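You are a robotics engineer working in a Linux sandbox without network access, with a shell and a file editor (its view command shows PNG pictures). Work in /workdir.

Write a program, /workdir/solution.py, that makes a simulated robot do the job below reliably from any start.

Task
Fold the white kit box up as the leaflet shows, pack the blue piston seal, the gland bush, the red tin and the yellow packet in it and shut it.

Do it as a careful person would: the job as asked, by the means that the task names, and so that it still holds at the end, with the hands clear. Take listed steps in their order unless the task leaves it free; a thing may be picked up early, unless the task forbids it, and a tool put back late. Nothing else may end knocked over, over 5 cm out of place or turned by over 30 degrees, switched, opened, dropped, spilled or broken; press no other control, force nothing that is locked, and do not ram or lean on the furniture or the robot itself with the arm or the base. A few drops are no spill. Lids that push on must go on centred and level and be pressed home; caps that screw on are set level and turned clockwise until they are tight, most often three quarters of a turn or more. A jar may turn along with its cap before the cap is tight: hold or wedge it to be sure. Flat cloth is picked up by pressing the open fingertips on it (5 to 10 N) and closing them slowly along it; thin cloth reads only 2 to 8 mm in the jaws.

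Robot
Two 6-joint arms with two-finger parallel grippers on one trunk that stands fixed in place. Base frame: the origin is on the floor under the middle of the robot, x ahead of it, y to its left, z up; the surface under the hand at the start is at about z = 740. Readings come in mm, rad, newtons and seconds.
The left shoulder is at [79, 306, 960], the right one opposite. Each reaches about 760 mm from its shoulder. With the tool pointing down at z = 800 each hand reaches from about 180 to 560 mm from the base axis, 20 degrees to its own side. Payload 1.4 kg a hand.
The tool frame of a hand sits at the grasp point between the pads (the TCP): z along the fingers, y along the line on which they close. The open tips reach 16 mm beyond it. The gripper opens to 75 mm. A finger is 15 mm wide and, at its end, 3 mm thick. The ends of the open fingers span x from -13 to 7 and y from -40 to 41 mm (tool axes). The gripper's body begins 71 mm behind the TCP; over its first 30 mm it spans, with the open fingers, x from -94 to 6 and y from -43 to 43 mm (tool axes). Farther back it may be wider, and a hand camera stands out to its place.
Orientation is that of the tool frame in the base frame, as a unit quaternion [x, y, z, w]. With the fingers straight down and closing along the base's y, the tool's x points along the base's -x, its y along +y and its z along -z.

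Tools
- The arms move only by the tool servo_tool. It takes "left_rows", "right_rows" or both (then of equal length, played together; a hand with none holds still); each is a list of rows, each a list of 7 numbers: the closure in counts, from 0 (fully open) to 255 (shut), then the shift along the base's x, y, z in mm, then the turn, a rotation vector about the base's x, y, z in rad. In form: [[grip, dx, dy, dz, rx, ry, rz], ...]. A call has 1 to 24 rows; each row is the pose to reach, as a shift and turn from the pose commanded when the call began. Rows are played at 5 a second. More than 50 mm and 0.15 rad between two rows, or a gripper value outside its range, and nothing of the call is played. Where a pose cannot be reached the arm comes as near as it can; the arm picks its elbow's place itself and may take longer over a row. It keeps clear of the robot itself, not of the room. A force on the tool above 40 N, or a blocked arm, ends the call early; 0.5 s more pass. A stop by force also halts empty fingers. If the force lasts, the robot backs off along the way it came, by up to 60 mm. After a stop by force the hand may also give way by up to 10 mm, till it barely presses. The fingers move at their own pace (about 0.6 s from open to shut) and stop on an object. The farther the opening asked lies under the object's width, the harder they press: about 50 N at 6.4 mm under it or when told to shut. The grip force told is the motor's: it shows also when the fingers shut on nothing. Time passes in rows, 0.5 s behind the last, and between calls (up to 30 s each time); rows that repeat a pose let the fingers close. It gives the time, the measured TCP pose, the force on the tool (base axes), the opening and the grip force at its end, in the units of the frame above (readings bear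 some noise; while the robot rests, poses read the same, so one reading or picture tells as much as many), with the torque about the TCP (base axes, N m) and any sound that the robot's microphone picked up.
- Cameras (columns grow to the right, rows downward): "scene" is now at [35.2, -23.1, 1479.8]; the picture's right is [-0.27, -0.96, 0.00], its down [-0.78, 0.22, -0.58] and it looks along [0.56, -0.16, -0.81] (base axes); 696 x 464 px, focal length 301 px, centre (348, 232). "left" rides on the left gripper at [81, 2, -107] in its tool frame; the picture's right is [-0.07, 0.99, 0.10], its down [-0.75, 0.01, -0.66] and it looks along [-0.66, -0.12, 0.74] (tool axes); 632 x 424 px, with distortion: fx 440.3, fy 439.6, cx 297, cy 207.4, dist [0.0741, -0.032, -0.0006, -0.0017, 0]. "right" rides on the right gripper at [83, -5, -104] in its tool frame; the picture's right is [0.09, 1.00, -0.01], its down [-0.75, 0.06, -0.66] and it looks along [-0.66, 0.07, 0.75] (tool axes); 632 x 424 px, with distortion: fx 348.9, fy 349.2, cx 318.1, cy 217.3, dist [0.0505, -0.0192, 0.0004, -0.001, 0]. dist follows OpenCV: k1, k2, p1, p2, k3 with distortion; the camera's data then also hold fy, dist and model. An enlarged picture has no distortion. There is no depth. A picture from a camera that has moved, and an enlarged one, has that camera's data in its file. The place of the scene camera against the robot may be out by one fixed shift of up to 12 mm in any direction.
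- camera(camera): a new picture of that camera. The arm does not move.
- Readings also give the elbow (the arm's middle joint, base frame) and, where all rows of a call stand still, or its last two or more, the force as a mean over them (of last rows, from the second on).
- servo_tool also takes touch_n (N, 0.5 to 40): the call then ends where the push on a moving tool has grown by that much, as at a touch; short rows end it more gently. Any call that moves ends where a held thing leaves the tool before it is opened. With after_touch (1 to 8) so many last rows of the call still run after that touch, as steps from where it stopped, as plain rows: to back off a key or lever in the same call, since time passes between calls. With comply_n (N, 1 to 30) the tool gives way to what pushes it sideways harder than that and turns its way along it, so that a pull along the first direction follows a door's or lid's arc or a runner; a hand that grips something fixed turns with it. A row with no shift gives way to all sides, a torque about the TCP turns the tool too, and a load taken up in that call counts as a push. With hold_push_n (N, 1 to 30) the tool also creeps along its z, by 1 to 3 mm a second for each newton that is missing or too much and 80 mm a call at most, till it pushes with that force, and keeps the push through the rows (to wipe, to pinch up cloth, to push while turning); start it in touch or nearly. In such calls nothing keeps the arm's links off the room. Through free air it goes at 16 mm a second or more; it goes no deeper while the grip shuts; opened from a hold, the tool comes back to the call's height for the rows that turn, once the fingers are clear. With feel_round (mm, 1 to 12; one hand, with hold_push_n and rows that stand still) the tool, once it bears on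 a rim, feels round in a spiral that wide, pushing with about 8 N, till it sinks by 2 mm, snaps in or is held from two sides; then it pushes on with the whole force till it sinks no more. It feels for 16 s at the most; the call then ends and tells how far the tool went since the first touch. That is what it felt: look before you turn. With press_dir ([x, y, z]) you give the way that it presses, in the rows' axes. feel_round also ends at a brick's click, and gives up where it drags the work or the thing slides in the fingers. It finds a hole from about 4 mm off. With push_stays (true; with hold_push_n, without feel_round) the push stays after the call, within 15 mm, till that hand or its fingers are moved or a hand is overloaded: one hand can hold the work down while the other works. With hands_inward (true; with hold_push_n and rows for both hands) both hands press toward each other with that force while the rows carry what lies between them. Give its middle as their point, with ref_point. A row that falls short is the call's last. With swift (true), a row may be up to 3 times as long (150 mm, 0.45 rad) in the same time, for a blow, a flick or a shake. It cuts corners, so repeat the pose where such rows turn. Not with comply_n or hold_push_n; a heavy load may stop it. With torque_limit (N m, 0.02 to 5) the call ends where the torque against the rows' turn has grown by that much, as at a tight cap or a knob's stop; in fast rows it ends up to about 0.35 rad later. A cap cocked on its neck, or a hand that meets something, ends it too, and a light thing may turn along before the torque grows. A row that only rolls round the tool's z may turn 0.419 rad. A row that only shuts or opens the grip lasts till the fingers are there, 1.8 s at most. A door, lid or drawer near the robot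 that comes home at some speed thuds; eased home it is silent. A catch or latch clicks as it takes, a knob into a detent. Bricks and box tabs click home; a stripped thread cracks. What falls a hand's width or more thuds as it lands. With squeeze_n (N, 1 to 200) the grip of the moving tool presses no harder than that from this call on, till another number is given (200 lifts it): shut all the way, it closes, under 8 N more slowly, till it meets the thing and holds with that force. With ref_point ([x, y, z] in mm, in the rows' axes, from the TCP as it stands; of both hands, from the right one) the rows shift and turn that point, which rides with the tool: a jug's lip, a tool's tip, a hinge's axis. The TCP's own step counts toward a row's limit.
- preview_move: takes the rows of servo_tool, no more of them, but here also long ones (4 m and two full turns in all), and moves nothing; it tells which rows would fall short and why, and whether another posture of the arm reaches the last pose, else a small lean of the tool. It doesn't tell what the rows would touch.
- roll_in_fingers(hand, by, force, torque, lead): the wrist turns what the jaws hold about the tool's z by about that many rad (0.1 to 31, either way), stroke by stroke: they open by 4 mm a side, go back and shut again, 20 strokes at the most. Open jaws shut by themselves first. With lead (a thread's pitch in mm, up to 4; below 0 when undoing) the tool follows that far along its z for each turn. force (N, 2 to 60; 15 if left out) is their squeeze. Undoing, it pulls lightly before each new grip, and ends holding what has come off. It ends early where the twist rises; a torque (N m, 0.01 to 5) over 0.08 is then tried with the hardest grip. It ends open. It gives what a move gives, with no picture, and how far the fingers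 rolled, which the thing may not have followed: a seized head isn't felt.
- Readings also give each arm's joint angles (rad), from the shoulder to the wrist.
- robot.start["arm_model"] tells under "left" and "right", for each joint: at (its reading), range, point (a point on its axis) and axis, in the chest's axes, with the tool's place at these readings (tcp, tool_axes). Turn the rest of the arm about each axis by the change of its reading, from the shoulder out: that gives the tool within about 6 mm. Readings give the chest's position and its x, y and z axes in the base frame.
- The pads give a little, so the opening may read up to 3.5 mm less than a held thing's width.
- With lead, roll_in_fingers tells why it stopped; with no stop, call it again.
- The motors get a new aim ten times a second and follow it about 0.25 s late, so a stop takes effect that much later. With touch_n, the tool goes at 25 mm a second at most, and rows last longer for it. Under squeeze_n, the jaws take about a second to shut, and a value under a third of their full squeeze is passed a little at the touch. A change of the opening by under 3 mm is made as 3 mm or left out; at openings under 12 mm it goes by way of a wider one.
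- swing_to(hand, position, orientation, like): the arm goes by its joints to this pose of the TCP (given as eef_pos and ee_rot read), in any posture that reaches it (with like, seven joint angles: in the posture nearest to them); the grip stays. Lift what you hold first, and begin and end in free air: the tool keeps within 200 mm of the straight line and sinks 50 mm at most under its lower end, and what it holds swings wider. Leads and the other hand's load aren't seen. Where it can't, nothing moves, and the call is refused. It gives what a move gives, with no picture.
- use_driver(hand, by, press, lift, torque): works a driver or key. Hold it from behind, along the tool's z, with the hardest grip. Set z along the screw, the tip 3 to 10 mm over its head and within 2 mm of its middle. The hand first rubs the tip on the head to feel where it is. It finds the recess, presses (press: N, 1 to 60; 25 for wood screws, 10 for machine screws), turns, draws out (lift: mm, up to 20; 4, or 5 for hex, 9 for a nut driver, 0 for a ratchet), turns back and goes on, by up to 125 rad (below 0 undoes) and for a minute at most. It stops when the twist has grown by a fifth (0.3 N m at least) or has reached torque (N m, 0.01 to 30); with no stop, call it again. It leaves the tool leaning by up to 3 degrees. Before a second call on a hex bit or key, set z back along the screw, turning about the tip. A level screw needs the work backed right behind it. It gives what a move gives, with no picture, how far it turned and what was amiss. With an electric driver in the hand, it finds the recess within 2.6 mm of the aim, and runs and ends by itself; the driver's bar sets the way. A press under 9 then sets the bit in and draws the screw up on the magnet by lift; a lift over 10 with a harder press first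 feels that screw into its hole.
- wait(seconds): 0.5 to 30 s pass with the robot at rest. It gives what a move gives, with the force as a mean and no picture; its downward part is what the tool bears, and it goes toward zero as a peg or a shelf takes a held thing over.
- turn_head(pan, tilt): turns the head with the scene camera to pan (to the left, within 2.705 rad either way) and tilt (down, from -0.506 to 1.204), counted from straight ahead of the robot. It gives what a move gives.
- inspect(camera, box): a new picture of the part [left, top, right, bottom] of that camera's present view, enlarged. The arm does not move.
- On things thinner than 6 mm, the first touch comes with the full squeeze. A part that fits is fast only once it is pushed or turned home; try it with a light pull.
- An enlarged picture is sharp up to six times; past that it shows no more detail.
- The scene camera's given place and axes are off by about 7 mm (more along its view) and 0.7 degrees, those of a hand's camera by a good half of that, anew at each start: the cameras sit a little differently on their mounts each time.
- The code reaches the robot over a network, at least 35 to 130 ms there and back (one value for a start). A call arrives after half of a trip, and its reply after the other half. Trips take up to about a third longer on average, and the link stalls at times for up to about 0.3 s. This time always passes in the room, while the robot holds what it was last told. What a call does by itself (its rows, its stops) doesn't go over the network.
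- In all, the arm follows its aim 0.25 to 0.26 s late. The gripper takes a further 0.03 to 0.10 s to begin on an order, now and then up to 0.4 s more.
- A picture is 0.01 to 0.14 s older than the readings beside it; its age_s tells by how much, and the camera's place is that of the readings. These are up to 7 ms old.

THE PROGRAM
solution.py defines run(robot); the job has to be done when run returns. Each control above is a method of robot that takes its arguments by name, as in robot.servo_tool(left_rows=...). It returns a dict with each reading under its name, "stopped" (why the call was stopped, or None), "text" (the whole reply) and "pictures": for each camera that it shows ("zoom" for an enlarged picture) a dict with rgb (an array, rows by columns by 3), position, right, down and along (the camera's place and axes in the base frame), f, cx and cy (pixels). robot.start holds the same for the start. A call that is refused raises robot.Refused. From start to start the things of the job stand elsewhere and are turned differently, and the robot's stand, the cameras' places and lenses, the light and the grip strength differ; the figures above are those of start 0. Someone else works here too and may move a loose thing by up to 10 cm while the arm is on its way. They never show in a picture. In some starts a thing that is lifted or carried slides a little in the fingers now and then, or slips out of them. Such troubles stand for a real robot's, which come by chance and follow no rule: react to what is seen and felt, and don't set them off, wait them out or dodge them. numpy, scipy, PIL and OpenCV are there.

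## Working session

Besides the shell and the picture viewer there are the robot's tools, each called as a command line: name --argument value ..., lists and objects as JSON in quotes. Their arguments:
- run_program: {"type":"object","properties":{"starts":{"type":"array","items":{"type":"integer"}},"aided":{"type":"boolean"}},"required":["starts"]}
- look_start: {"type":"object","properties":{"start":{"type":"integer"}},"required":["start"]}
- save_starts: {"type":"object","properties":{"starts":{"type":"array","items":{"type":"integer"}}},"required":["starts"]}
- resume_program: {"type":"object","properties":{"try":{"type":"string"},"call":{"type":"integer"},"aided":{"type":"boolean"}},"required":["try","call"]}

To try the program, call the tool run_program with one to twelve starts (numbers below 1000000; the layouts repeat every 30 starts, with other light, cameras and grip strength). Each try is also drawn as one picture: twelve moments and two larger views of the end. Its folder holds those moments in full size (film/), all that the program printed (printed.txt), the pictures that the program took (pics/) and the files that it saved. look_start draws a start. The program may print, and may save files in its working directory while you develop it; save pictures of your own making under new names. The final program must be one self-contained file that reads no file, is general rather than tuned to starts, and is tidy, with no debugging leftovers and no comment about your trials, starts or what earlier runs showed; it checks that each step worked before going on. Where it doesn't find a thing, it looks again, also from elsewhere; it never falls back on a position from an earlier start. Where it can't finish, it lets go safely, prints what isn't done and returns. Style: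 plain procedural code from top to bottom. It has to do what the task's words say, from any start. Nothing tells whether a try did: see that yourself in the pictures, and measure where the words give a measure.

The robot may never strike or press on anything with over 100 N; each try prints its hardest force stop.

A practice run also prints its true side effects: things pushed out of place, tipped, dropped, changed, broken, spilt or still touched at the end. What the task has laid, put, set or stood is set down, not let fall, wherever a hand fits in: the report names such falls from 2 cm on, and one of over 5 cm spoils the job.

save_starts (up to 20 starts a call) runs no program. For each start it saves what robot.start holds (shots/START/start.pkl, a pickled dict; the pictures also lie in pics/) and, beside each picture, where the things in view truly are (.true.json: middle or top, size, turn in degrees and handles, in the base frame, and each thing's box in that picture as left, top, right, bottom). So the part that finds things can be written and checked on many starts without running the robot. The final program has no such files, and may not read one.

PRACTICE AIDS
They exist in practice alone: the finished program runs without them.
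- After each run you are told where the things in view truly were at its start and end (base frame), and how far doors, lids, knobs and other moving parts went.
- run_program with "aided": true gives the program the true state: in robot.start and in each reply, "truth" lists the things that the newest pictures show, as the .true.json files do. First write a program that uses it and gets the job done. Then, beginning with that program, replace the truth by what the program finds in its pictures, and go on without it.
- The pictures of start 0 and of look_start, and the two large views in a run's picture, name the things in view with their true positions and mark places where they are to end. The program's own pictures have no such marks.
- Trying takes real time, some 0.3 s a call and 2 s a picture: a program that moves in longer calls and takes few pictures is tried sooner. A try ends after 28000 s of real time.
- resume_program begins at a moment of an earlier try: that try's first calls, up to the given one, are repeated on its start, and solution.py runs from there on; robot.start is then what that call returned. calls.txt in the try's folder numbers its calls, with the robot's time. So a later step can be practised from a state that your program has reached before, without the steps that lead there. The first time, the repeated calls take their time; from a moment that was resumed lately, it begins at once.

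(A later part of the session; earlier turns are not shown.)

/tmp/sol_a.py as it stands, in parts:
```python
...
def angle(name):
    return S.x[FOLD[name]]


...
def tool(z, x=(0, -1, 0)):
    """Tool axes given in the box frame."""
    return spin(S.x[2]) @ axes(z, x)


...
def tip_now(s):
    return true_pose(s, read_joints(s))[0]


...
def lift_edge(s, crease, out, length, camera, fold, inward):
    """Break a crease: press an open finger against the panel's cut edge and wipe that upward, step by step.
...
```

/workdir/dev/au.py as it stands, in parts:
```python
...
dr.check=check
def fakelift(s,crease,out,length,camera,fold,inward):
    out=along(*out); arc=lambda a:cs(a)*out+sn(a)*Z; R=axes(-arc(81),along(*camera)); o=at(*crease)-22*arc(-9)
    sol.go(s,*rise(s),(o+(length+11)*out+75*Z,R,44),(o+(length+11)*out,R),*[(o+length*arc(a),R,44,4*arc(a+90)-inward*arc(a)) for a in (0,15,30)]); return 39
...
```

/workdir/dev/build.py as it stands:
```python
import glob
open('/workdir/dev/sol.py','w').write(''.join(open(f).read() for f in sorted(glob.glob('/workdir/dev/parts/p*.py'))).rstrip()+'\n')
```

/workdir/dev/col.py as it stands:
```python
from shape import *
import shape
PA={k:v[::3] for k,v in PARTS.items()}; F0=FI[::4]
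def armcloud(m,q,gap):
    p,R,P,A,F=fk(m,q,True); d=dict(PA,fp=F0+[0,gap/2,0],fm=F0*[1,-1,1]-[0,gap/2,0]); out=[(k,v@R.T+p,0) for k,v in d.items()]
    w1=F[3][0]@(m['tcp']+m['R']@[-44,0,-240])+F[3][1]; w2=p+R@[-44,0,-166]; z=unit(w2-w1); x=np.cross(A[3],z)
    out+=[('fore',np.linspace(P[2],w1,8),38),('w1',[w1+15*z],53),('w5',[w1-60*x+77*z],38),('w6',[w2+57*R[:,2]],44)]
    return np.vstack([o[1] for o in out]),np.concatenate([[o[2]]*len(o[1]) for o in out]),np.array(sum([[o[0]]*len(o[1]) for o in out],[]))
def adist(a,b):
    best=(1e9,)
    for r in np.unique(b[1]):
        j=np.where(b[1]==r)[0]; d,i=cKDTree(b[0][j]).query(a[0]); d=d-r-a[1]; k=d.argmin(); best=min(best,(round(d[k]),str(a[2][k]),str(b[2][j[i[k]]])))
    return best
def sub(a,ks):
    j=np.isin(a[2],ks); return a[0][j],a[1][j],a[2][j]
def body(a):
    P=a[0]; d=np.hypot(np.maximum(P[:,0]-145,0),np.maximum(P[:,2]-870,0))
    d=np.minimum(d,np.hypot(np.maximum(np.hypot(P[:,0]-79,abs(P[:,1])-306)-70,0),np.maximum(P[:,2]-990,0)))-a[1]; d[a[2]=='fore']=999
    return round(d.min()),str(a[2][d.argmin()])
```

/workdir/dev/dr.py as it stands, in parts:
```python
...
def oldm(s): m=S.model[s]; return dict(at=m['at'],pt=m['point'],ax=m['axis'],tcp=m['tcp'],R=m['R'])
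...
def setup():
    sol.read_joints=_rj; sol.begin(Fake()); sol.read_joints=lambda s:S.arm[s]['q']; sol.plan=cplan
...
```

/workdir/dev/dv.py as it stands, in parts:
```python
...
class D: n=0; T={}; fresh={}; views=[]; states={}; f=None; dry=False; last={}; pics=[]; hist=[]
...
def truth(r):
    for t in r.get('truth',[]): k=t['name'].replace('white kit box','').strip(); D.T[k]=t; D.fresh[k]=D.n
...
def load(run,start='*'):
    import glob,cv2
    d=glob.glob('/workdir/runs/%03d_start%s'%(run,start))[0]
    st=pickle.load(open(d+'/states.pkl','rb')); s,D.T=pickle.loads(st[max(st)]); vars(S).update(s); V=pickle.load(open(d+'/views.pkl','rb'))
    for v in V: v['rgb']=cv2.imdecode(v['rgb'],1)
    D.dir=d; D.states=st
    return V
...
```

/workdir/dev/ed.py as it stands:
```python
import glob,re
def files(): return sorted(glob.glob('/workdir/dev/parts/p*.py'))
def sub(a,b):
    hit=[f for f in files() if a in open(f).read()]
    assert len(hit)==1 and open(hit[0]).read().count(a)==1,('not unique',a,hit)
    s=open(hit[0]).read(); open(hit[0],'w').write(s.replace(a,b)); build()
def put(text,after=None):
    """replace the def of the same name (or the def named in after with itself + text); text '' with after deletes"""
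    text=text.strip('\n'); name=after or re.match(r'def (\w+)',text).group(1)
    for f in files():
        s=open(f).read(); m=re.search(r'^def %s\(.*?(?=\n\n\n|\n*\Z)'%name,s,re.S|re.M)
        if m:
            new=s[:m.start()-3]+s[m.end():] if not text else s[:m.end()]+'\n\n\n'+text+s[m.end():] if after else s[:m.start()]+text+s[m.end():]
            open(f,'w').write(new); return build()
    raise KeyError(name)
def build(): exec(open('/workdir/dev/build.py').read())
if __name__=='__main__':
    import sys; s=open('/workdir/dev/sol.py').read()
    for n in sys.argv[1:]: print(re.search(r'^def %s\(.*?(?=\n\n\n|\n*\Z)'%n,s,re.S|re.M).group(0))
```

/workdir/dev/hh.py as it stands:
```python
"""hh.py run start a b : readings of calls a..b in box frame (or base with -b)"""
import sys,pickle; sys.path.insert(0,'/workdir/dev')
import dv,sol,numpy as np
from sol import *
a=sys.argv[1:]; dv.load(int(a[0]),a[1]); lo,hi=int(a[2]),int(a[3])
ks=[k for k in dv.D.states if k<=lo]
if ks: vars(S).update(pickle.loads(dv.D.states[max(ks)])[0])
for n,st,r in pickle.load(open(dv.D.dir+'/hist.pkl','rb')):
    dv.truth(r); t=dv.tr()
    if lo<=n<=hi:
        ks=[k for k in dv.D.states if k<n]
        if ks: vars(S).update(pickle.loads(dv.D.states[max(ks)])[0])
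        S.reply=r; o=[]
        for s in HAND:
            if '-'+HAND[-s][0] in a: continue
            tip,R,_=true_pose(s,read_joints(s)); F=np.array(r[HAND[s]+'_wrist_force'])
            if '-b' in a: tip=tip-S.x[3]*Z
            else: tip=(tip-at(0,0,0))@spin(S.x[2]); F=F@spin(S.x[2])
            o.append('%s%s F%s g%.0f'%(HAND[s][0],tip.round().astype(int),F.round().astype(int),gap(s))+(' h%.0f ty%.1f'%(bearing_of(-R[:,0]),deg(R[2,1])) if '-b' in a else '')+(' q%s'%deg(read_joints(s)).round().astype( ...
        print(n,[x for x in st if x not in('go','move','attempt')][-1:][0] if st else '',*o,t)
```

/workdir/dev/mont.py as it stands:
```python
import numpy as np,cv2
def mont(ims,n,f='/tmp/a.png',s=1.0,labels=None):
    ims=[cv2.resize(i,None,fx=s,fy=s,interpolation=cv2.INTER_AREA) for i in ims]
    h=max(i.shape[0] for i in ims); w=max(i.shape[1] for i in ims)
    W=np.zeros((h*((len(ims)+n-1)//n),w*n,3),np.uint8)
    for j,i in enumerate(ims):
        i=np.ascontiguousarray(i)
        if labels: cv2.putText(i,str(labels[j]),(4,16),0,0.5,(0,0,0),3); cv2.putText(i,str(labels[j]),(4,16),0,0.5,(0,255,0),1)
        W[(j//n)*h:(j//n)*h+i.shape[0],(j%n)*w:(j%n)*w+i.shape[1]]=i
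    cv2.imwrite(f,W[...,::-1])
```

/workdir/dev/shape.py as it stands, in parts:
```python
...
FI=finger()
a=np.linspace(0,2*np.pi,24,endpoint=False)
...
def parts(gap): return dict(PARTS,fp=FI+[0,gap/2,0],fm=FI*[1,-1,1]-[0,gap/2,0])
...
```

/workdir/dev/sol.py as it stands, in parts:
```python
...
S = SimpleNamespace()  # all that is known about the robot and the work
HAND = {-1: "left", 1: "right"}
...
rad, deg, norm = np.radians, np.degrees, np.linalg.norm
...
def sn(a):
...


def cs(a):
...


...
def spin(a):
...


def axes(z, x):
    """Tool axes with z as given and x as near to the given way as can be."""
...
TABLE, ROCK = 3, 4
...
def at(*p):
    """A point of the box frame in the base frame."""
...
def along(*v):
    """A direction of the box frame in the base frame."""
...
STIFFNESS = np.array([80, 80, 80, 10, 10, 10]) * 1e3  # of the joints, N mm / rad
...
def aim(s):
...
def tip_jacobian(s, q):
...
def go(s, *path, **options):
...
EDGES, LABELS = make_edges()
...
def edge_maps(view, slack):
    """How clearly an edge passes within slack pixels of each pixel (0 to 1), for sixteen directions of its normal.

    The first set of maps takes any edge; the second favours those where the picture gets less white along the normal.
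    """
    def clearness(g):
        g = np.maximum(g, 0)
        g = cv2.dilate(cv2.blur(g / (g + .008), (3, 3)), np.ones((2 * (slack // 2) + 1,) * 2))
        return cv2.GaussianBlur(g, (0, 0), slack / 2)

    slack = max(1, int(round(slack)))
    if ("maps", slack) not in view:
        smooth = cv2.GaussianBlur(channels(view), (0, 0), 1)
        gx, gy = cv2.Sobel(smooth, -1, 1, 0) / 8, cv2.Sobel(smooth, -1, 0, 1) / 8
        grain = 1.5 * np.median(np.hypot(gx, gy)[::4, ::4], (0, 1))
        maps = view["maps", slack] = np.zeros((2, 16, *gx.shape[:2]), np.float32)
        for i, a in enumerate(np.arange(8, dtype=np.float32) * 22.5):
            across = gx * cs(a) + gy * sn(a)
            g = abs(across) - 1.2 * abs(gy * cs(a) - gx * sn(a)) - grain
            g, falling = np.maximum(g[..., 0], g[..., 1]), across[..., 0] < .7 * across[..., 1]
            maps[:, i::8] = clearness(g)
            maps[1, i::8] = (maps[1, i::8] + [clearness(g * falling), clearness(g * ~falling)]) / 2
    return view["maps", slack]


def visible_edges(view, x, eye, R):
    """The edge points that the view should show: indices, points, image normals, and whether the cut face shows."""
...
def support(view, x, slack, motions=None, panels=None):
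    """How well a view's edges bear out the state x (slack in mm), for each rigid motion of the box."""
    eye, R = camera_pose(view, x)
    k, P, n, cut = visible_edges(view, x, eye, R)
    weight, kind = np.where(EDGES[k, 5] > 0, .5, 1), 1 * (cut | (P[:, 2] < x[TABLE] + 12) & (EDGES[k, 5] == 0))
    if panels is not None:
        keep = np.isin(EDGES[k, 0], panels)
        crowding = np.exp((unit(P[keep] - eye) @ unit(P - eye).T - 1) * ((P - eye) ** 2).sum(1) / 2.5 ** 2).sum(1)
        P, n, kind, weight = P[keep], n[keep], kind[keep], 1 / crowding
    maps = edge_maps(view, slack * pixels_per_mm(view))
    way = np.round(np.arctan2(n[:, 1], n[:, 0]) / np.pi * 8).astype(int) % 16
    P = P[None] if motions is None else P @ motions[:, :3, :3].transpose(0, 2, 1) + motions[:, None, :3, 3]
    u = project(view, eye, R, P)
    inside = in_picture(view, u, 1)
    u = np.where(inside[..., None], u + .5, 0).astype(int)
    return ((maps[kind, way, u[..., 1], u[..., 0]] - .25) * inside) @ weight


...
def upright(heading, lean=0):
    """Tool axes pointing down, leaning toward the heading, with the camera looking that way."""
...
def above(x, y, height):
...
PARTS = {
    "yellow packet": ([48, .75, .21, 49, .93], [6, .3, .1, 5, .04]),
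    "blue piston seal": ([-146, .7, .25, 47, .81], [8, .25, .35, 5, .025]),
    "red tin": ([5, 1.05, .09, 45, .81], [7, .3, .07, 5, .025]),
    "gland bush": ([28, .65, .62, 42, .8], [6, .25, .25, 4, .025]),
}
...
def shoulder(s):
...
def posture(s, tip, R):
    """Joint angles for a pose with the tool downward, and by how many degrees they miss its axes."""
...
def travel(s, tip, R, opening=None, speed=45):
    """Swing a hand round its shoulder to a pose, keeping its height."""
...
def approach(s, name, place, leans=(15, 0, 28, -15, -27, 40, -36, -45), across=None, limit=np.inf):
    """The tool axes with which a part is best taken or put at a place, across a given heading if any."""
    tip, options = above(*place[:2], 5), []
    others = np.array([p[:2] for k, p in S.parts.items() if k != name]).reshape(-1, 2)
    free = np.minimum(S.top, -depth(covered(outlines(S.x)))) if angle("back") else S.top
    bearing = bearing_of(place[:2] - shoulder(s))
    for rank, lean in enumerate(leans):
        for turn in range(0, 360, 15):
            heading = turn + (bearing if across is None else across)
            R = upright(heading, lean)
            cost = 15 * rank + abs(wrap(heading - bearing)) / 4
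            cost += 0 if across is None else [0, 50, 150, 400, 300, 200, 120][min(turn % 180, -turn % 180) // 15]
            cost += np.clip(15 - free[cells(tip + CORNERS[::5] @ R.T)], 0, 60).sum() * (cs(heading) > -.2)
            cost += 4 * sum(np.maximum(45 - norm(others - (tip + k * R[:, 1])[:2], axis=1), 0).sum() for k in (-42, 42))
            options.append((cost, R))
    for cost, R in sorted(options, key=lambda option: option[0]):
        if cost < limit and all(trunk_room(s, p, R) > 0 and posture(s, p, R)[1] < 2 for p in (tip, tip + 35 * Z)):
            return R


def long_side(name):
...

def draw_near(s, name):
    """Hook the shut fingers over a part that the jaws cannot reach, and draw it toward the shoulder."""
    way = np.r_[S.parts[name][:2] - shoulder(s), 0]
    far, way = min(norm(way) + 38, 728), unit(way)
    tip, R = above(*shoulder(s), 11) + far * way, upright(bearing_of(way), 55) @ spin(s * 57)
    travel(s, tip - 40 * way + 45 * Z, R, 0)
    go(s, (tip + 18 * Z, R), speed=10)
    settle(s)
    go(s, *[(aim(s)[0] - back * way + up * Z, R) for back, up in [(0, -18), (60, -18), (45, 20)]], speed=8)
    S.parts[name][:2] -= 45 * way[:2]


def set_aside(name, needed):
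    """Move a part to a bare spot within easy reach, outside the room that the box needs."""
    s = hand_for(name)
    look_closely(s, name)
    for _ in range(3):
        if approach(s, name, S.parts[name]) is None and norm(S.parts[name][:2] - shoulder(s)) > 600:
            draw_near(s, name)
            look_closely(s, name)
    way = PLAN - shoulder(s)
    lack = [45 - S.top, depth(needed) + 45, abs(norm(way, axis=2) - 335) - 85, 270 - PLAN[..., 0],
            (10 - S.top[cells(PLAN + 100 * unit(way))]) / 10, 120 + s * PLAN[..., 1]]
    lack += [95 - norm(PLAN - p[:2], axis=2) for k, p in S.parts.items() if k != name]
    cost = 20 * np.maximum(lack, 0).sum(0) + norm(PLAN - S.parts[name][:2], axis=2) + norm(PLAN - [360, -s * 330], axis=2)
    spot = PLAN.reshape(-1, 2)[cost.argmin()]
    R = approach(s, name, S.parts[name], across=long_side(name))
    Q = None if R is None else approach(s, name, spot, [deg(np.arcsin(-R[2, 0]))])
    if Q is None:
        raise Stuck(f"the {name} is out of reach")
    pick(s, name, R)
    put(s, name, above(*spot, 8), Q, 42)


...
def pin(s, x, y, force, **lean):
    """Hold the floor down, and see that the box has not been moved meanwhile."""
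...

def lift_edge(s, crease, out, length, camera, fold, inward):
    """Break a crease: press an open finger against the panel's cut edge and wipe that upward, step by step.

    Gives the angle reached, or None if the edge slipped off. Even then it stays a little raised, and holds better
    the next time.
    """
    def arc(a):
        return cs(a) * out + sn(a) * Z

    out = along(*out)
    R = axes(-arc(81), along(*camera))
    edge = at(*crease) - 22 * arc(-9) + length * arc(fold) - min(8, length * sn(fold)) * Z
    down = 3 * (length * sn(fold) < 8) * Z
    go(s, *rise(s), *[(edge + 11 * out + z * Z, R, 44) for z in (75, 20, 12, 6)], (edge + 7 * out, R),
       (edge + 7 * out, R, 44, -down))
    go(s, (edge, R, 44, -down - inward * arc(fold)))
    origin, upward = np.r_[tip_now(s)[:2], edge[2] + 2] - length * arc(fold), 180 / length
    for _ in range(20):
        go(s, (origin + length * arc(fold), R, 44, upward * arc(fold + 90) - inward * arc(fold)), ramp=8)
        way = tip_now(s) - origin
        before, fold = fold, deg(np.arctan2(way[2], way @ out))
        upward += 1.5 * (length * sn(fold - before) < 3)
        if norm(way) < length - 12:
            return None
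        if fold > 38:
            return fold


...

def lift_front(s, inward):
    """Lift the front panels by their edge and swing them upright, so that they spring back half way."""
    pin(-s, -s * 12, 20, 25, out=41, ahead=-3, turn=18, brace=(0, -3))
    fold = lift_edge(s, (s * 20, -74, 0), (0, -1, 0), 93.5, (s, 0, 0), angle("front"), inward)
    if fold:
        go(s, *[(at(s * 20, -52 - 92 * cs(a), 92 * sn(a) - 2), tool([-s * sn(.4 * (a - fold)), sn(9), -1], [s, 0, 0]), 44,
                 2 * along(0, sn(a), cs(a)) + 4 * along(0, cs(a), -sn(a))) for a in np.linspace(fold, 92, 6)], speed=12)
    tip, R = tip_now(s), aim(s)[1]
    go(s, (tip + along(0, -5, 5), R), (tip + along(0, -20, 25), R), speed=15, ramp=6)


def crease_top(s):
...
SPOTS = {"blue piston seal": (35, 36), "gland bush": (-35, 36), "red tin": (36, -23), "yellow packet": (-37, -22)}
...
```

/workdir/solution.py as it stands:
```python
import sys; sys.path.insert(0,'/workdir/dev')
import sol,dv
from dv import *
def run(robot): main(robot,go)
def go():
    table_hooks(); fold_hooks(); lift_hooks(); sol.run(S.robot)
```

```bash
cd /workdir && python3 dev/hh.py 85 25 262 345 | grep -v "0\] $" | cut -c1-150; python3 dev/hh.py 85 13 459 575 | grep -v "0\] $" | cut -c1-150; cat /tmp/ea.txt; tail -c 300 /tmp/bash_jobs.1000/fbbb47fdd9e3/stdout
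```

```text
268 fold_ear l[-36 -19   1] F[ 0  0 18] g0 r[ 77 -33  13] F[-5  0  0] g0 [416, -51, -98, 0] R82 RF172
270 fold_ear l[-36 -19   1] F[-1  0 19] g0 r[ 62 -38  73] F[-1  1 -1] g0 [416, -51, -98, 0] RF92
276 fold_ear l[-36 -19   1] F[-2  0 17] g0 r[80 28 15] F[-4  2 -1] g0 [416, -51, -98, 0] R76 RB172
278 fold_ear l[-36 -19   1] F[-1  0 18] g0 r[62 37 74] F[ 2 -1 -1] g0 [416, -51, -98, 0] R73 RB91
280 fold_ears l[-36 -19   1] F[-1  0 17] g0 r[136  -1  75] F[ 1  0 -2] g0 [416, -51, -98, 0] R92
286 hold l[-190  -22  100] F[-1 -2  0] g75 r[ 36 -19   2] F[ 2  0 18] g0 [416, -51, -98, 0] R90
293 fold_ear l[-78 -33  14] F[5 0 0] g0 r[ 36 -19   2] F[ 2  1 17] g0 [416, -51, -98, 0] L82 LF172
295 fold_ear l[-62 -40  73] F[ 1  0 -2] g0 r[ 36 -19   2] F[ 1  0 18] g0 [416, -51, -98, 0] LF92
301 fold_ear l[-82  25  15] F[4 4 0] g0 r[ 36 -19   2] F[ 1  1 17] g0 [416, -51, -98, 0] L75 LB172
303 fold_ear l[-62  37  75] F[-2 -3 -1] g0 r[ 36 -19   2] F[ 2  1 18] g0 [416, -51, -98, 0] LB91
305 fold_ears l[-134    2   74] F[ 1  3 -1] g0 r[ 36 -19   2] F[ 1  0 18] g0 [416, -51, -98, 0] L92
309 hold l[-134    1   74] F[ 0  0 -2] g0 r[18 14 -3] F[-1  0 27] g0 [416, -52, -98, 0] R92 RB88
318 lift_edge l[ -24 -132    8] F[ -2 -12  -1] g45 r[18 19 -3] F[ 1  1 26] g0 [423, -55, -100, 0] F2
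322 lift_edge l[ -24 -131   17] F[ -1 -10  -2] g45 r[18 19 -3] F[ 0  2 26] g0 [423, -55, -100, 0] F4 T4 I3
324 lift_edge l[ -24 -130   24] F[ -3 -11  -1] g45 r[18 19 -3] F[ 1  2 27] g0 [423, -55, -100, 0] F5 T6 I6
326 lift_edge l[ -24 -128   31] F[ -1 -10   0] g45 r[18 19 -3] F[ 0  3 26] g0 [423, -55, -100, 0] F7 T9 I8
328 lift_edge l[ -24 -125   39] F[ -4 -11   2] g45 r[18 19 -3] F[ 1  1 26] g0 [423, -55, -100, 0] F9 T13 I12
330 lift_edge l[ -24 -121   46] F[-1 -9  1] g45 r[18 19 -3] F[ 0  2 28] g0 [423, -55, -100, 0] F12 T15 I14
332 lift_edge l[-16 -91  62] F[ 0 -1  0] g44 r[18 19 -3] F[-1  1 28] g0 [423, -55, -100, 0] F0 T10 I-1
340 hold l[-135 -131   82] F[ 0  2 -1] g75 r[17 17 -5] F[ 0 -1 27] g0 [423, -55, -100, 0] RB80
466 fold_ear l[-35 -22   2] F[-1  1 19] g0 r[ 78 -31  14] F[-6  2 -2] g0 [430, 46, -94, 0] R82 RF172
468 fold_ear l[-35 -22   2] F[ 0  0 19] g0 r[ 64 -39  74] F[ 0  0 -2] g0 [430, 46, -94, 0] RF92
474 fold_ear l[-34 -22   2] F[-2  0 19] g0 r[80 25 13] F[-5  2  1] g0 [430, 46, -94, 0] L90 R76 RB172
476 fold_ear l[-34 -22   2] F[ 0  1 19] g0 r[60 36 72] F[ 0  0 -2] g0 [430, 46, -94, 0] RB91
478 fold_ears l[-34 -22   2] F[-2  0 18] g0 r[137   0  73] F[-1  1 -2] g0 [430, 46, -94, 0] R90
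491 fold_ear l[-79 -33  13] F[ 4 -1  0] g0 r[ 36 -18   1] F[ 4  0 18] g0 [430, 46, -94, 0] L82 LF172
493 fold_ear l[-61 -38  73] F[ 0  0 -1] g0 r[ 36 -18   1] F[ 1 -1 19] g0 [430, 46, -94, 0] LF92
499 fold_ear l[-81  25  12] F[2 2 0] g0 r[ 36 -18   1] F[ 2  1 18] g0 [430, 46, -94, 0] L79 LB172
501 fold_ear l[-62  37  74] F[-1  0 -1] g0 r[ 36 -18   1] F[ 1  0 18] g0 [430, 46, -94, 0] L78 LB92
503 fold_ears l[-133    2   76] F[ 0  2 -1] g0 r[ 36 -18   1] F[ 3  0 18] g0 [430, 46, -94, 0] L92
507 hold l[-133    2   76] F[ 0  0 -1] g0 r[17 15 -3] F[ 0 -1 27] g0 [430, 45, -94, 0] RB85
518 lift_edge l[ -26 -131   14] F[-1 -9 -2] g44 r[19 20 -5] F[ 2  2 26] g0 [438, 43, -96, 0] F3
520 lift_edge l[ -25 -131   19] F[ 0 -9 -2] g45 r[19 20 -5] F[ 3  2 26] g0 [438, 43, -96, 0] T3 I2
522 lift_edge l[ -26 -130   23] F[  1 -10  -1] g45 r[19 21 -5] F[ 1  2 26] g0 [438, 43, -96, 0] F5 T5 I4
524 lift_edge l[ -26 -129   28] F[ 1 -9 -1] g45 r[19 21 -4] F[ 1  2 26] g0 [438, 43, -96, 0] T7 I6
526 lift_edge l[ -26 -128   32] F[ 0 -9  0] g44 r[19 21 -4] F[ 1  1 27] g0 [438, 43, -96, 0] F7
528 lift_edge l[ -25 -126   37] F[-1 -9  0] g44 r[19 21 -4] F[ 1  2 27] g0 [438, 43, -96, 0] T10 I9
530 lift_edge l[ -25 -125   40] F[ 0 -9  0] g44 r[19 21 -4] F[ 1  1 26] g0 [438, 43, -96, 0] F9
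532 lift_edge l[ -25 -123   44] F[-2 -9  1] g44 r[19 21 -4] F[ 3  1 27] g0 [438, 43, -96, 0] T13 I12
534 lift_edge l[ -26 -121   48] F[-3 -9  0] g44 r[19 21 -4] F[ 1  1 27] g0 [438, 43, -96, 0] F13
536 lift_edge l[ -25 -118   52] F[-1 -8  1] g44 r[19 21 -4] F[ 2  2 27] g0 [438, 43, -96, 0] T18 I14
538 lift_edge l[ -21 -103   59] F[-1 -2 -2] g44 r[19 21 -5] F[ 1  0 28] g0 [438, 43, -96, 0] F0 T5 I-1
546 hold l[-132 -127   80] F[ 1  2 -1] g75 r[17 14 -5] F[ 1 -1 27] g0 [437, 43, -96, 0] RB83
555 lift_edge l[ -28 -127   15] F[ -3 -11  -2] g45 r[19 23 -5] F[ 2  1 26] g0 [447, 39, -99, 0] T9 I2
557 lift_edge l[ -28 -126   21] F[ -3 -13   0] g45 r[19 23 -5] F[ 2  2 26] g0 [447, 39, -99, 0] T13 I5
559 lift_edge l[ -28 -125   27] F[-2 -9  0] g45 r[19 23 -5] F[ 2  2 27] g0 [447, 39, -99, 0] F2 T16 I7
561 lift_edge l[ -28 -122   33] F[ -2 -10   1] g45 r[19 23 -5] F[ 2  2 27] g0 [447, 39, -99, 0] T19 I10
563 lift_edge l[ -27 -118   41] F[-2 -9  1] g45 r[19 23 -5] F[ 2  2 27] g0 [447, 39, -99, 0] F6 T22 I12
565 lift_front l[ -29 -140   65] F[ 2  0 -1] g44 r[19 23 -5] F[ 2  2 27] g0 [447, 39, -99, 0] F0 T7 I0
571 hold l[-133 -131   81] F[-1 -3  0] g75 r[19 14 -6] F[ 2 -1 28] g0 [447, 38, -99, 0] RB79
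84/14 543  LW28/0 RW34/0; 84/14 553 FAIL B52/27 Fl78/0; 84/3 538  F33/41 T28/14; 84/3 1003 FAIL B26/0 Lid25/120 Fl50/117; 84/32 394  T39/16; 84/32 406  T28/16; 85/13 418 FAIL; 85/13 679  T30/15; 85/13 691  T31/14; 85/13 780 FAIL B40/3; 85/15 381  T14/6; 85/15 396  F33/43 T32/8; 85/21 433  T24/17; 85/3 439  T31/18; 85/3 937 FAIL B27/74 Lid1/47 Fl50/111; L B26/0 Lid25/120 Fl50/117; 84/32 394  T39/16; 84/32 406  T28/16; 84/32 499  LW62/53; 85/13 418 FAIL; 85/13 679  T30/15; 85/13 691  T31/14; 85/13 780 FAIL B40/3; 85/15 381  T14/6; 85/15 396  F33/43 T32/8; 85/21 433  T24/17; 85/25 375  T31/20; 85/3 439  T31/18; 85/3 937 FAIL B27/74 Lid1/47 Fl50/111; 
```

```bash
cd /workdir && python3 - <<'E'
import sys; sys.path.insert(0,'/workdir/dev')
from ed import *
sub("k, P, n, cut = visible_edges(view, x, eye, R)\n    weight, kind = np.where(EDGES[k, 5] > 0, .5, 1), 1 * (cut | (P[:, 2] < x[TABLE] + 12) & (EDGES[k, 5] == 0))\n","k, P, n, _ = visible_edges(view, x, eye, R)\n    cut = 1 * (EDGES[k, 5] == 0)\n    weight = .5 + .5 * cut\n")
sub("P, n, kind, weight = P[keep], n[keep], kind[keep], 1 / crowding","P, n, cut, weight = P[keep], n[keep], cut[keep], 1 / crowding")
sub("maps[kind, way,","maps[cut, way,")
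sub("The first set of maps takes any edge; the second favours those where the picture gets less white along the normal.","The first set of maps, for creases, takes any edge; the second favours those that are whiter on the inside.")
E
python3 - <<'E'
import sys; sys.path.insert(0,'/workdir/dev')
import numpy as np
from col import *
from sol import axes,sn,cs
C=np.vstack([FI,FI*[1,-1,1],*PARTS.values()])-[0,0,16]
ear=np.array([(x,69.4,z) for x in range(36,86,2) for z in range(3,43,2) if z<32+(x-36)/2]); side=np.array([(85,y,44) for y in range(-70,71,2)])
fe=ear*[1,-1,1]-[5,0,0]
for x,y,out,ahead,turn in [(12,20,41,-3,18),(4,28,31,3,25),(8,14,41,-3,18),(8,16,41,-3,25),(6,18,42,-3,25),(6,14,42,-3,22),(12,8,41,-3,18)]:
    s=1; R=axes([-s * sn(out), sn(ahead), -cs(out)], [s * sn(turn), -cs(turn), 0]); T=cKDTree(C@R.T+[x,y,4])
    print((x,y,out,ahead,turn),[T.query(p)[0].min().round() for p in (ear,side,fe)])
E
```

```text
(12, 20, 41, -3, 18) [np.float64(0.0), np.float64(1.0), np.float64(54.0)]
(4, 28, 31, 3, 25) [np.float64(15.0), np.float64(12.0), np.float64(46.0)]
(8, 14, 41, -3, 18) [np.float64(1.0), np.float64(4.0), np.float64(51.0)]
(8, 16, 41, -3, 25) [np.float64(5.0), np.float64(4.0), np.float64(51.0)]
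(6, 18, 42, -3, 25) [np.float64(4.0), np.float64(3.0), np.float64(49.0)]
(6, 14, 42, -3, 22) [np.float64(3.0), np.float64(2.0), np.float64(49.0)]
(12, 8, 41, -3, 18) [np.float64(1.0), np.float64(1.0), np.float64(53.0)]
```

```bash
cd /workdir && cat > /tmp/o.py <<'E'
import sys,pickle,itertools; sys.path.insert(0,'/workdir/dev')
import numpy as np,dr,sol,col
from sol import *
from col import armcloud,adist,sub,cKDTree,FI
C=np.vstack([FI,FI*[1,-1,1],*col.PARTS.values()])-[0,0,16]
ear=np.array([(x,69.4,z) for x in range(36,86,2) for z in range(3,43,2) if z<32+(x-36)/2]); side=np.array([(85,y,44) for y in range(-70,71,2)])
ks=['w1','w5','w6','cam','fore']
def cl(s,tip,R,push,g):
    q,l=posture(s,tip,R); return sub(armcloud(dr.oldm(s),q+tip_jacobian(s,q)@push/STIFFNESS,g),ks)
dr.setup(); cases=[]
arc=lambda a:cs(a)*along(0,-1,0)+sn(a)*Z
for n in (3,15,16,20):
  for pose in [(438,0,-96),(440,-110,-100)]:
    st=pickle.load(open(f'runs/085_start{n}/states.pkl','rb')); s=pickle.loads(st[max(st)])[0]; S.x=s['x'].copy(); S.model=s['model']; S.x[:3]=pose
    L={}
    for lx,ll in [(20,0),(26,0),(20,5),(10,8)]:
        R=axes(-arc(81)+along(sn(ll),0,0),along(-1,0,0)); o=at(-lx,-74,0)-22*arc(-9)
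        L[lx,ll]=cl(-1,o+93.5*arc(32),R,5*arc(122)-12*arc(32),44)
    cases.append((S.x.copy(),S.model,L))
res=[]
for p in [(12,20,41,-3,18),(4,28,31,3,25)]+list(itertools.product((0,6,12),(20,),(34,37,40),(-8,-3,3),(18,28,38))):
    x,y,out,ahead,turn=p; R=axes([-sn(out), sn(ahead), -cs(out)], [sn(turn), -cs(turn), 0]); T=cKDTree(C@R.T+[x,y,4]); d=min(T.query(q)[0].min().round() for q in (ear,side))
    if d<6 and res: continue
    v={}
    for S.x,S.model,L in cases:
        H=cl(1,at(x,y,4),spin(S.x[2])@R,along(0,-3,-25),0)
        for k in L: v.setdefault(k,[]).append(adist(L[k],H))
    res.append((np.mean([a[0] for a in v[20,0]]),p,d,[(int(np.mean([a[0] for a in w])),min(w)) for w in v.values()]))
for r in res[:2]+sorted(res[2:],reverse=True)[:7]: print(*r[1:])
E
python3 /tmp/o.py
```

```text
(12, 20, 41, -3, 18) 0.0 [(31, (14, 'w5', 'fore')), (37, (19, 'w5', 'fore')), (48, (28, 'w5', 'fore')), (50, (29, 'w5', 'fore'))]
(4, 28, 31, 3, 25) 12.0 [(4, (-14, 'w5', 'fore')), (9, (-10, 'w5', 'fore')), (20, (0, 'w5', 'fore')), (21, (1, 'w5', 'fore'))]
(6, 20, 40, 3, 18) 6.0 [(23, (5, 'w5', 'fore')), (29, (10, 'w5', 'fore')), (41, (21, 'w5', 'fore')), (42, (22, 'w5', 'fore'))]
(12, 20, 37, -3, 28) 7.0 [(21, (4, 'w5', 'fore')), (26, (9, 'w5', 'fore')), (37, (17, 'w5', 'fore')), (39, (18, 'w5', 'fore'))]
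(12, 20, 37, -8, 38) 6.0 [(20, (3, 'w5', 'fore')), (25, (7, 'w5', 'fore')), (36, (16, 'w5', 'fore')), (38, (17, 'w5', 'fore'))]
(6, 20, 40, 3, 28) 6.0 [(19, (0, 'w5', 'fore')), (25, (6, 'w5', 'fore')), (37, (16, 'w5', 'fore')), (38, (17, 'w5', 'fore'))]
(12, 20, 34, -8, 28) 7.0 [(18, (1, 'w5', 'fore')), (23, (6, 'w5', 'fore')), (35, (14, 'w5', 'fore')), (36, (15, 'w5', 'fore'))]
(6, 20, 37, 3, 18) 8.0 [(17, (-1, 'w5', 'fore')), (23, (4, 'w5', 'fore')), (34, (14, 'w5', 'fore')), (36, (15, 'w5', 'fore'))]
(12, 20, 37, 3, 28) 7.0 [(17, (-1, 'w5', 'fore')), (22, (4, 'w5', 'fore')), (34, (14, 'w5', 'fore')), (36, (15, 'w5', 'fore'))]
```

```bash
cd /workdir && python3 - <<'E'
import sys; sys.path.insert(0,'/workdir/dev')
from ed import *
sub("def lift_edge(s, crease, out, length, camera, fold, inward):","def lift_edge(s, crease, out, length, camera, fold, inward, lean=0):")
sub("    R = axes(-arc(81), along(*camera))\n","    R = axes(-arc(81) - sn(lean) * along(*camera), along(*camera))\n")
put('''
def lift_front(s, inward):
    """Lift the front panels by their edge and swing them upright, so that they spring back half way."""
    pin(-s, -s * 10, 20, 25, out=37, ahead=-2, turn=27, brace=(0, -3))
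    fold = lift_edge(s, (s * 14, -74, 0), (0, -1, 0), 93.5, (s, 0, 0), angle("front"), inward, lean=9)
    if fold:
        go(s, *[(at(s * 14, -52 - 92 * cs(a), 92 * sn(a) - 2), tool([-s * sn(a / 4), sn(9), -1], [s, 0, 0]), 44,
                 2 * along(0, sn(a), cs(a)) + 4 * along(0, cs(a), -sn(a))) for a in np.linspace(fold, 92, 6)], speed=12)
    tip, R = tip_now(s) if fold else aim(s)[0], aim(s)[1]
    go(s, (tip + along(0, -5, 5), R), (tip + along(0, -20, 25), R), speed=15, ramp=6)
''')
E
python3 dev/au.py f "[(452,10,-92,0),(430,0,-96,-70),(424,-125,-104,-60)]"; python3 - <<'E'
import pickle
for n in (15,3,25,20,14,13): print(n,sorted(pickle.load(open(f'/workdir/runs/085_start{n}/states.pkl','rb'))))
E
grep -n "look" runs/085_start15/log.txt | sed -n 10,16p;  grep -n "look" runs/085_start20/log.txt | sed -n 10,16p; grep -n "close\|PRINT\|SHORT\|place" runs/085_start14/log.txt | tail -24
```

```text
15 [83, 119, 122, 140, 158, 192, 197, 215, 233, 267, 270, 290, 295, 315, 318, 352, 381, 384, 396, 444, 483, 486, 502, 510, 540, 551, 581, 596, 621, 661, 703, 743, 761, 814]
3 [162, 200, 203, 223, 257, 262, 282, 302, 334, 337, 357, 362, 382, 385, 409, 421, 424, 439, 487, 526, 529, 545, 553, 577, 588, 616, 631, 658, 713, 775, 801, 823, 865, 885, 965]
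25 [69, 105, 108, 128, 146, 180, 185, 207, 225, 259, 262, 282, 287, 307, 310, 338, 341, 357, 360, 375, 421, 460, 463, 479, 487, 515, 526, 554, 569, 596, 680, 724, 772, 792, 847]
20 [221, 257, 260, 274, 296, 328, 333, 355, 373, 405, 408, 428, 433, 453, 456, 476, 479, 501, 504, 519, 563, 602, 605, 621, 629, 655, 666, 694, 709, 734, 776, 818, 858, 880, 935]
14 [159, 195, 198, 222, 256, 261, 281, 303, 335, 338, 358, 363, 383, 386, 418, 421, 437, 440, 455, 505, 542, 545, 561, 569, 595, 606, 634, 649, 676, 720, 764, 804, 870, 936, 1002, 1068, 1134, 1173]
13 [136, 172, 175, 197, 217, 253, 258, 280, 300, 310, 355, 358, 380, 420, 425, 457, 460, 480, 485, 505, 508, 544, 547, 569, 572, 586, 589, 601, 604, 616, 619, 631, 634, 648, 664, 667, 679, 691, 743, 808]
25:290 look t249 0.75 [ 5.7 -1.3  0.6] R93/91 RF93/91 RB86/90
26:295 look t258 0.81 [ 5.8 -1.6 -0.5]
27:315 look t286 0.78 [ 6.  -1.2 -0.5] L92/91 LF93/91 LB90/90
28:318 look t293 0.76 [ 5.9 -1.5  0.4]
35:SHORT 348 ['look_at_front'] l row 4: the arm would meet the other arm; short by 14.0 mm and 0.017 rad; another posture o
36:352 look t312 0.80 [ 6.4 -1.7 -0.3] F-1/1 T1/0
40:SHORT 377 ['look_at_front'] l row 2: the arm would meet the other arm; short by 18.0 mm and 0.017 rad; another posture o
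41:428 look t347 0.88 [-3.6 -4.4 -0.5] R89/88 RF93/90 RB89/89
42:433 look t356 0.86 [-3.6 -3.7 -0.6]
43:453 look t382 0.86 [-3.6 -4.4 -0.6] L88/87 LF93/90 LB89/89
44:456 look t389 0.80 [-4.4 -4.2 -0. ]
47:SHORT 472 ['look_at_front'] l row 2: the arm would meet the other arm; short by 22.0 mm and 0.017 rad; another posture o
48:476 look t402 0.77 [-3.5 -3.6 -0.5] F0/1 T3/1
49:479 look t408 0.80 [-4.2 -4.  -0. ]
64:747 close r [ 3.1 -1.2] [90.0, 8.07, 1.35, 0.18, 47.5, 0.8, 1.78]
68:PRINT carry_in: the yellow packet is not where it was seen
70:829 place [430.   0. -96.] [('y', [-18.0, -6.0], 2.7)]
71:842 close y [ 7.3 12.6] [63.43, 45.13, 0.92, 0.27, 48.63, 0.98, 1.64]
72:847 close y [ 0.1 -0.6] [61.93, 45.22, 0.96, 0.22, 48.68, 0.98, 1.53]
73:PRINT carry_in: the yellow packet is not in the jaws
75:895 place [430.   0. -96.] [('y', [-19.0, -7.0], 3.0)]
76:908 close y [ 8.2 13.4] [61.93, 45.14, 0.92, 0.23, 48.68, 0.98, 1.37]
77:913 close y [ 0.3 -0.6] [61.7, 45.21, 1.02, 0.24, 48.85, 0.98, 1.63]
78:PRINT carry_in: the yellow packet is not in the jaws
80:961 place [430.   0. -96.] [('y', [-16.0, -6.0], 2.3)]
81:974 close y [ 6.1 12.2] [63.43, 45.12, 0.92, 0.24, 48.08, 0.98, 1.53]
82:979 close y [0.5 0.4] [63.43, 45.09, 1.03, 0.22, 48.63, 0.98, 1.63]
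83:PRINT carry_in: the yellow packet is not in the jaws
85:1027 place [430.   0. -96.] [('y', [-17.0, -6.0], 2.3)]
86:1040 close y [ 6.8 11.6] [63.43, 45.31, 0.92, 0.23, 48.63, 0.98, 1.46]
87:1045 close y [0.  0.6] [63.43, 45.06, 1.02, 0.23, 48.63, 0.98, 1.69]
88:PRINT carry_in: the yellow packet is not in the jaws
90:1093 place [430.   0. -96.] [('y', [-18.0, -4.0], 2.2)]
91:1106 close y [ 7.4 10.6] [65.1, 45.11, 0.92, 0.23, 48.51, 0.98, 1.49]
92:1111 close y [0.7 0.5] [64.98, 45.05, 1.02, 0.23, 48.93, 0.98, 1.69]
93:PRINT carry_in: the yellow packet is not in the jaws
95:1159 place [430.   0. -96.] [('y', [-17.0, -4.0], 1.8)]
96:PRINT Gave up because the yellow packet cannot be brought into the box. Not done: pack the yellow packet, shut the box.multiprocessing.pool.RemoteTraceback: 
"""
Traceback (most recent call last):
  File "/workdir/dev/au.py", line 38, in one
    seq(which); return dict(B)
    ~~~^^^^^^^
  File "/workdir/dev/au.py", line 29, in seq
    t(lift_front,-1,13); t(look_at_front,-1); F(front=42); t(crease_top,-1); t(look_at_front,-1); t(raise_front,-1); F(front=42,top=25); t(look_at_front,-1); t(roll_front,-1); t(latch_front,-1)
    ~^^^^^^^^^^^^^^^^^^
  File "/workdir/dev/au.py", line 22, in t
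    try: f(*a)
         ~^^^^
  File "/workdir/dev/sol.py", line 1346, in lift_front
    fold = lift_edge(s, (s * 14, -74, 0), (0, -1, 0), 93.5, (s, 0, 0), angle("front"), inward, lean=9)
TypeError: fakelift() got an unexpected keyword argument 'lean'
"""

The above exception was the direct cause of the following exception:

Traceback (most recent call last):
  File "/workdir/dev/au.py", line 42, in <module>
    with Pool(8) as P: R=P.map(one,J)
                         ~~~~~^^^^^^^
TypeError: fakelift() got an unexpected keyword argument 'lean'
```

```bash
cd /workdir && sed -i 's/camera,fold,inward):/camera,fold,inward,lean=0):/; s/R=axes(-arc(81),along/R=axes(-arc(81)-sn(lean)*along(*camera),along/' dev/au.py; python3 dev/au.py f "[(452,10,-92,0),(430,0,-96,-70),(424,-125,-104,-60)]"; python3 dev/hh.py 85 14 843 868 -b -l -q | cut -c1-120; python3 - <<'E'
import sys,pickle,json,glob; sys.path.insert(0,'/workdir/dev')
import dv,sol,numpy as np
from sol import *
from mont import mont
V=dv.load(85,14); print(dv.D.T['yellow packet'])
mont([v['rgb'] for v in V if v['n'] in (842,847) or 812<v['n']<820 and v['side']],3,s=.8)
for n in range(30):
    for f in glob.glob(f'shots/{n}/pics/*scene*.true.json'):
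        J=json.load(open(f)); J=J if isinstance(J,list) else J.get('things',J)
        for t in J:
            if t['name'] in SPOTS:
                d=min(norm(np.array(t['centre'][:2])-shoulder(s)) for s in HAND)
                if d<205: print(n,t['name'],np.round(t['centre'][:2]),round(d),end='; ')
E
```

```text
('latch_front', 'cmd') [19, 46, 39, 42, 22, 46, 39, 42, 28, 43, 40, 43] ('w5', 'w6')
('latch_front', 'body') [67, 87, 77, 81, 36, 57, 46, 50, 24, 38, 29, 34] ('cam',)
844 look_closely l[198 367  76] F[0 0 1] g75 h-27 ty-0.2 q[  0  28 128  55 103 -24] [350, -84, -90, 0] 
846 travel l[203 371  71] F[1 0 0] g75 h-27 ty-0.3 q[ -3  21 132  48 101 -28] [350, -84, -90, 0] 
849 travel l[186 363  53] F[-2 -1  1] g75 h2 ty0.1 q[-13  44 118  61  96  -9] [350, -84, -90, 0] 
851 pick l[184 362  29] F[-1 -1  1] g75 h2 ty0.0 q[-13  48 118  57  96  -9] [350, -84, -90, 0] 
853 pick l[182 360  24] F[-2 -2 19] g75 h3 ty0.4 q[-13  52 116  58  96  -8] [350, -84, -90, 0] 
855 pick l[181 361  36] F[ 2  0 -2] g75 h3 ty0.5 q[-13  48 118  58  96  -8] [350, -84, -90, 0] 
857 pick l[181 361  38] F[ 1  1 -2] g0 h3 ty0.3 q[-13  47 118  58  96  -9] [350, -84, -90, 0] 
859 let_go l[214 363  62] F[ 0  1 -1] g14 h2 ty-0.0 q[-12  46 110  67  95  -8] [350, -84, -90, 0] 
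861 let_go l[215 363  89] F[-1  0  0] g14 h2 ty-0.0 q[-12  42 109  72  95  -8] [350, -84, -90, 0] 
862 let_go l[215 363  89] F[ 0  0 -2] g14 h2 ty-0.0 q[-12  42 109  72  95  -8] [350, -84, -90, 0] 
864 let_go l[215 363  89] F[-1  1 -1] g14 h2 ty-0.0 q[-12  42 109  72  95  -8] [350, -84, -90, 0] 
866 let_go l[215 363  89] F[ 0 -1 -2] g14 h2 ty-0.0 q[-12  42 109  72  95  -8] [350, -84, -90, 0] 
867 let_go l[215 363  89] F[ 0  0 -2] g14 h2 ty-0.0 q[-12  42 109  72  95  -8] [350, -84, -90, 0] 
{'name': 'yellow packet', 'centre': [191.0, 353.0, 750.0], 'size': [62.0, 45.0, 19.0], 'yaw': -116.0, 'tilt': 0, 'foot_top_z': [740.0, 759.0]}
0 yellow packet [ 263. -309.] 203; 14 yellow packet [195. 356.] 146; 23 blue piston seal [240. 243.] 189; 25 gland bush [ 211. -367.] 165; 25 red tin [239. 223.] 195; 
```

View /tmp/a.png

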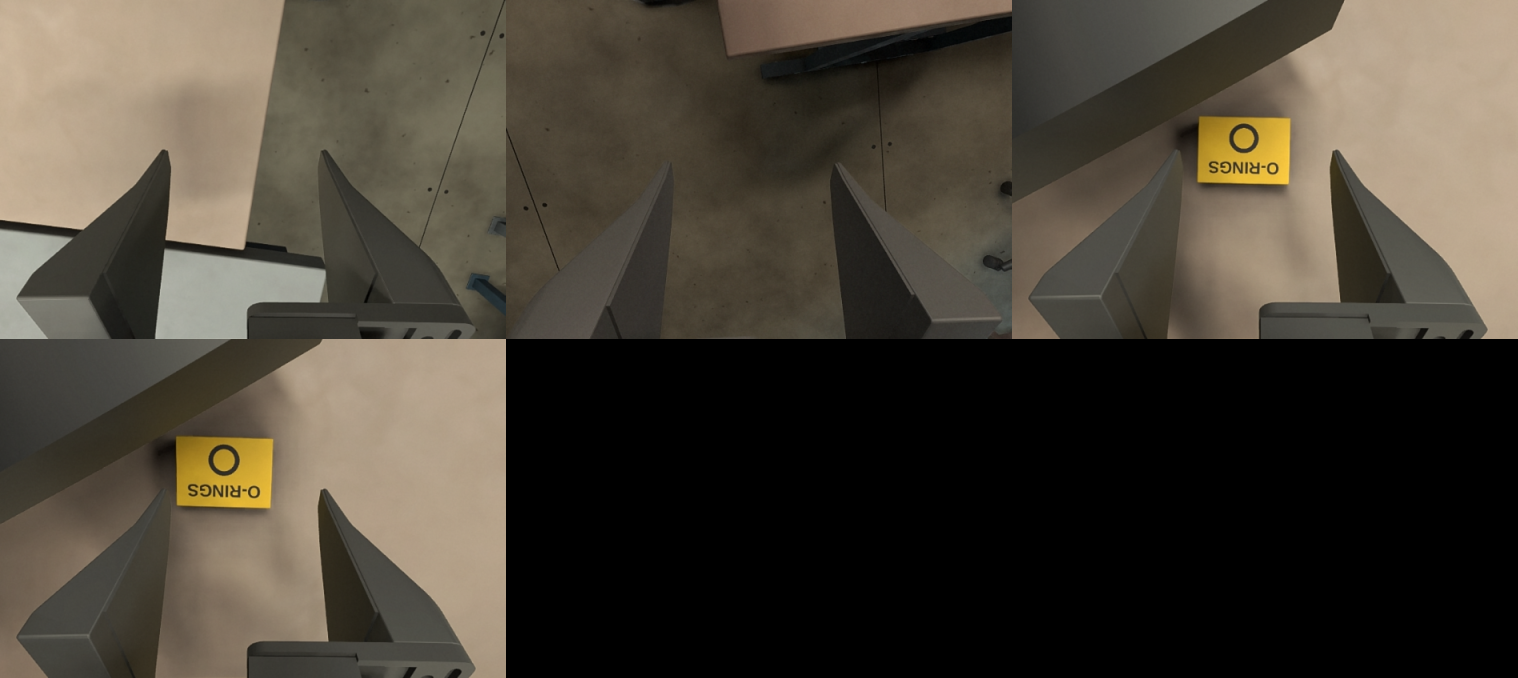

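```bash
cd /workdir && python3 - <<'E'
import sys; sys.path.insert(0,'/workdir/dev')
from ed import *
sub("[0, 50, 150, 400, 300, 200, 120]","[0, 50, 150, np.inf, np.inf, np.inf, 120]")
put('''
def drag_out(s, name):
    """Press lightly on a part that lies too near the trunk to be gripped, and drag it out."""
    x, y = S.parts[name][:2]
    tip, R, out = above(max(x, 195), y, 21), upright(0, -45), np.array([70, 0, 0])
    travel(s, tip + 35 * Z, R, 0)
    go(s, (tip, R), (tip, R, 0, -4 * Z), (tip + out, R, 0, out / 35 - 4 * Z), (tip + out + 40 * Z, R), speed=8)
    S.parts[name][0] += 60
''',after='draw_near')
sub('''        if approach(s, name, S.parts[name]) is None and norm(S.parts[name][:2] - shoulder(s)) > 600:
            draw_near(s, name)
''','''        if approach(s, name, S.parts[name], across=long_side(name)) is None:
            (draw_near if S.parts[name][0] > 280 else drag_out)(s, name)
''')
E
python3 - <<'E'
import sys,pickle,glob; sys.path.insert(0,'/workdir/dev')
import dv,sol,numpy as np
from sol import *
for d in sorted(glob.glob('/workdir/runs/08[45]_start*')):
    dv.D.T={}; H=pickle.load(open(d+'/hist.pkl','rb')); o=[]
    for i,(n,st,r) in enumerate(H):
        dv.truth(r); t=dv.D.T.get('gland bush'); tag=[x for x in st if x not in('go','move','attempt')][-2:]
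        o.append('%d %s g%.0f/%.0f %s'%(n,tag[-1:],r['left_finger_gap'],r['right_finger_gap'],t and [int(x) for x in t['centre']]))
        if 'let_go' in st and 'let_go' not in H[i-1][1] and ({'carry_in','set_aside'}&set(H[i-1][1])) and not d.endswith('5_start14'): print(d[-11:],*o[-5:],sep=' | ')
E
```

```text
084_start10 | 637 ['travel'] g75/75 [264, 235, 742] | 639 ['pick'] g75/75 [264, 235, 742] | 641 ['settle'] g75/75 [264, 235, 742] | 643 ['pick'] g75/75 [264, 235, 742] | 645 ['let_go'] g75/75 [264, 235, 742]
/084_start3 | 108 ['settle'] g75/59 [646, 59, 740] | 110 ['pick'] g75/59 [646, 59, 740] | 112 ['pick'] g75/59 [646, 59, 740] | 114 ['pick'] g0/59 [640, 64, 740] | 116 ['let_go'] g14/59 [640, 64, 740]
084_start31 | 68 ['settle'] g75/75 [275, -114, 743] | 70 ['pick'] g75/75 [275, -114, 743] | 72 ['pick'] g75/75 [275, -114, 743] | 74 ['pick'] g75/0 [275, -114, 743] | 76 ['let_go'] g75/0 [275, -114, 743]
084_start31 | 813 ['put'] g11/51 [381, 29, 746] | 815 ['put'] g1/51 [381, 29, 746] | 817 ['put'] g1/51 [381, 29, 746] | 819 ['travel'] g1/51 [381, 29, 746] | 821 ['let_go'] g15/51 [381, 29, 746]
085_start13 | 33 ['pick'] g75/75 [605, -155, 741] | 35 ['pick'] g75/75 [605, -155, 741] | 37 ['pick'] g75/75 [605, -155, 741] | 39 ['pick'] g75/0 [605, -155, 741] | 41 ['let_go'] g75/0 [605, -155, 741]
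085_start17 | 758 ['travel'] g38/64 [313, 150, 776] | 761 ['put'] g38/64 [315, 148, 800] | 763 ['travel'] g21/64 [340, 121, 739] | 765 ['travel'] g0/64 [340, 121, 739] | 767 ['let_go'] g14/64 [340, 121, 739]
085_start20 | 64 ['settle'] g75/74 [535, -256, 756] | 66 ['pick'] g75/74 [535, -256, 756] | 68 ['pick'] g75/74 [535, -256, 756] | 70 ['pick'] g75/0 [557, -258, 756] | 72 ['let_go'] g75/0 [557, -258, 756]
085_start20 | 94 ['pick'] g75/75 [557, -258, 756] | 96 ['pick'] g75/75 [557, -258, 756] | 98 ['pick'] g75/75 [557, -258, 756] | 100 ['pick'] g75/0 [580, -261, 756] | 102 ['let_go'] g75/0 [580, -261, 756]
085_start20 | 124 ['pick'] g75/75 [580, -261, 756] | 126 ['pick'] g75/75 [580, -261, 756] | 128 ['pick'] g75/75 [580, -261, 756] | 130 ['pick'] g75/0 [603, -262, 756] | 132 ['let_go'] g75/0 [603, -262, 756]
/085_start3 | 114 ['pick'] g38/59 [646, 62, 740] | 116 ['put'] g38/59 [643, 64, 740] | 118 ['travel'] g10/59 [606, 157, 740] | 120 ['travel'] g0/59 [606, 157, 740] | 122 ['let_go'] g14/59 [606, 157, 740]
/085_start3 | 694 ['pick'] g75/67 [606, 157, 740] | 696 ['pick'] g75/67 [606, 157, 740] | 698 ['pick'] g75/67 [606, 157, 740] | 700 ['pick'] g0/67 [621, 147, 740] | 702 ['let_go'] g14/67 [621, 147, 740]
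/085_start3 | 781 ['put'] g49/75 [368, -23, 773] | 783 ['settle'] g49/75 [372, -28, 777] | 785 ['put'] g38/75 [373, -28, 743] | 787 ['put'] g17/75 [373, -28, 743] | 789 ['let_go'] g31/75 [369, -23, 743]
```

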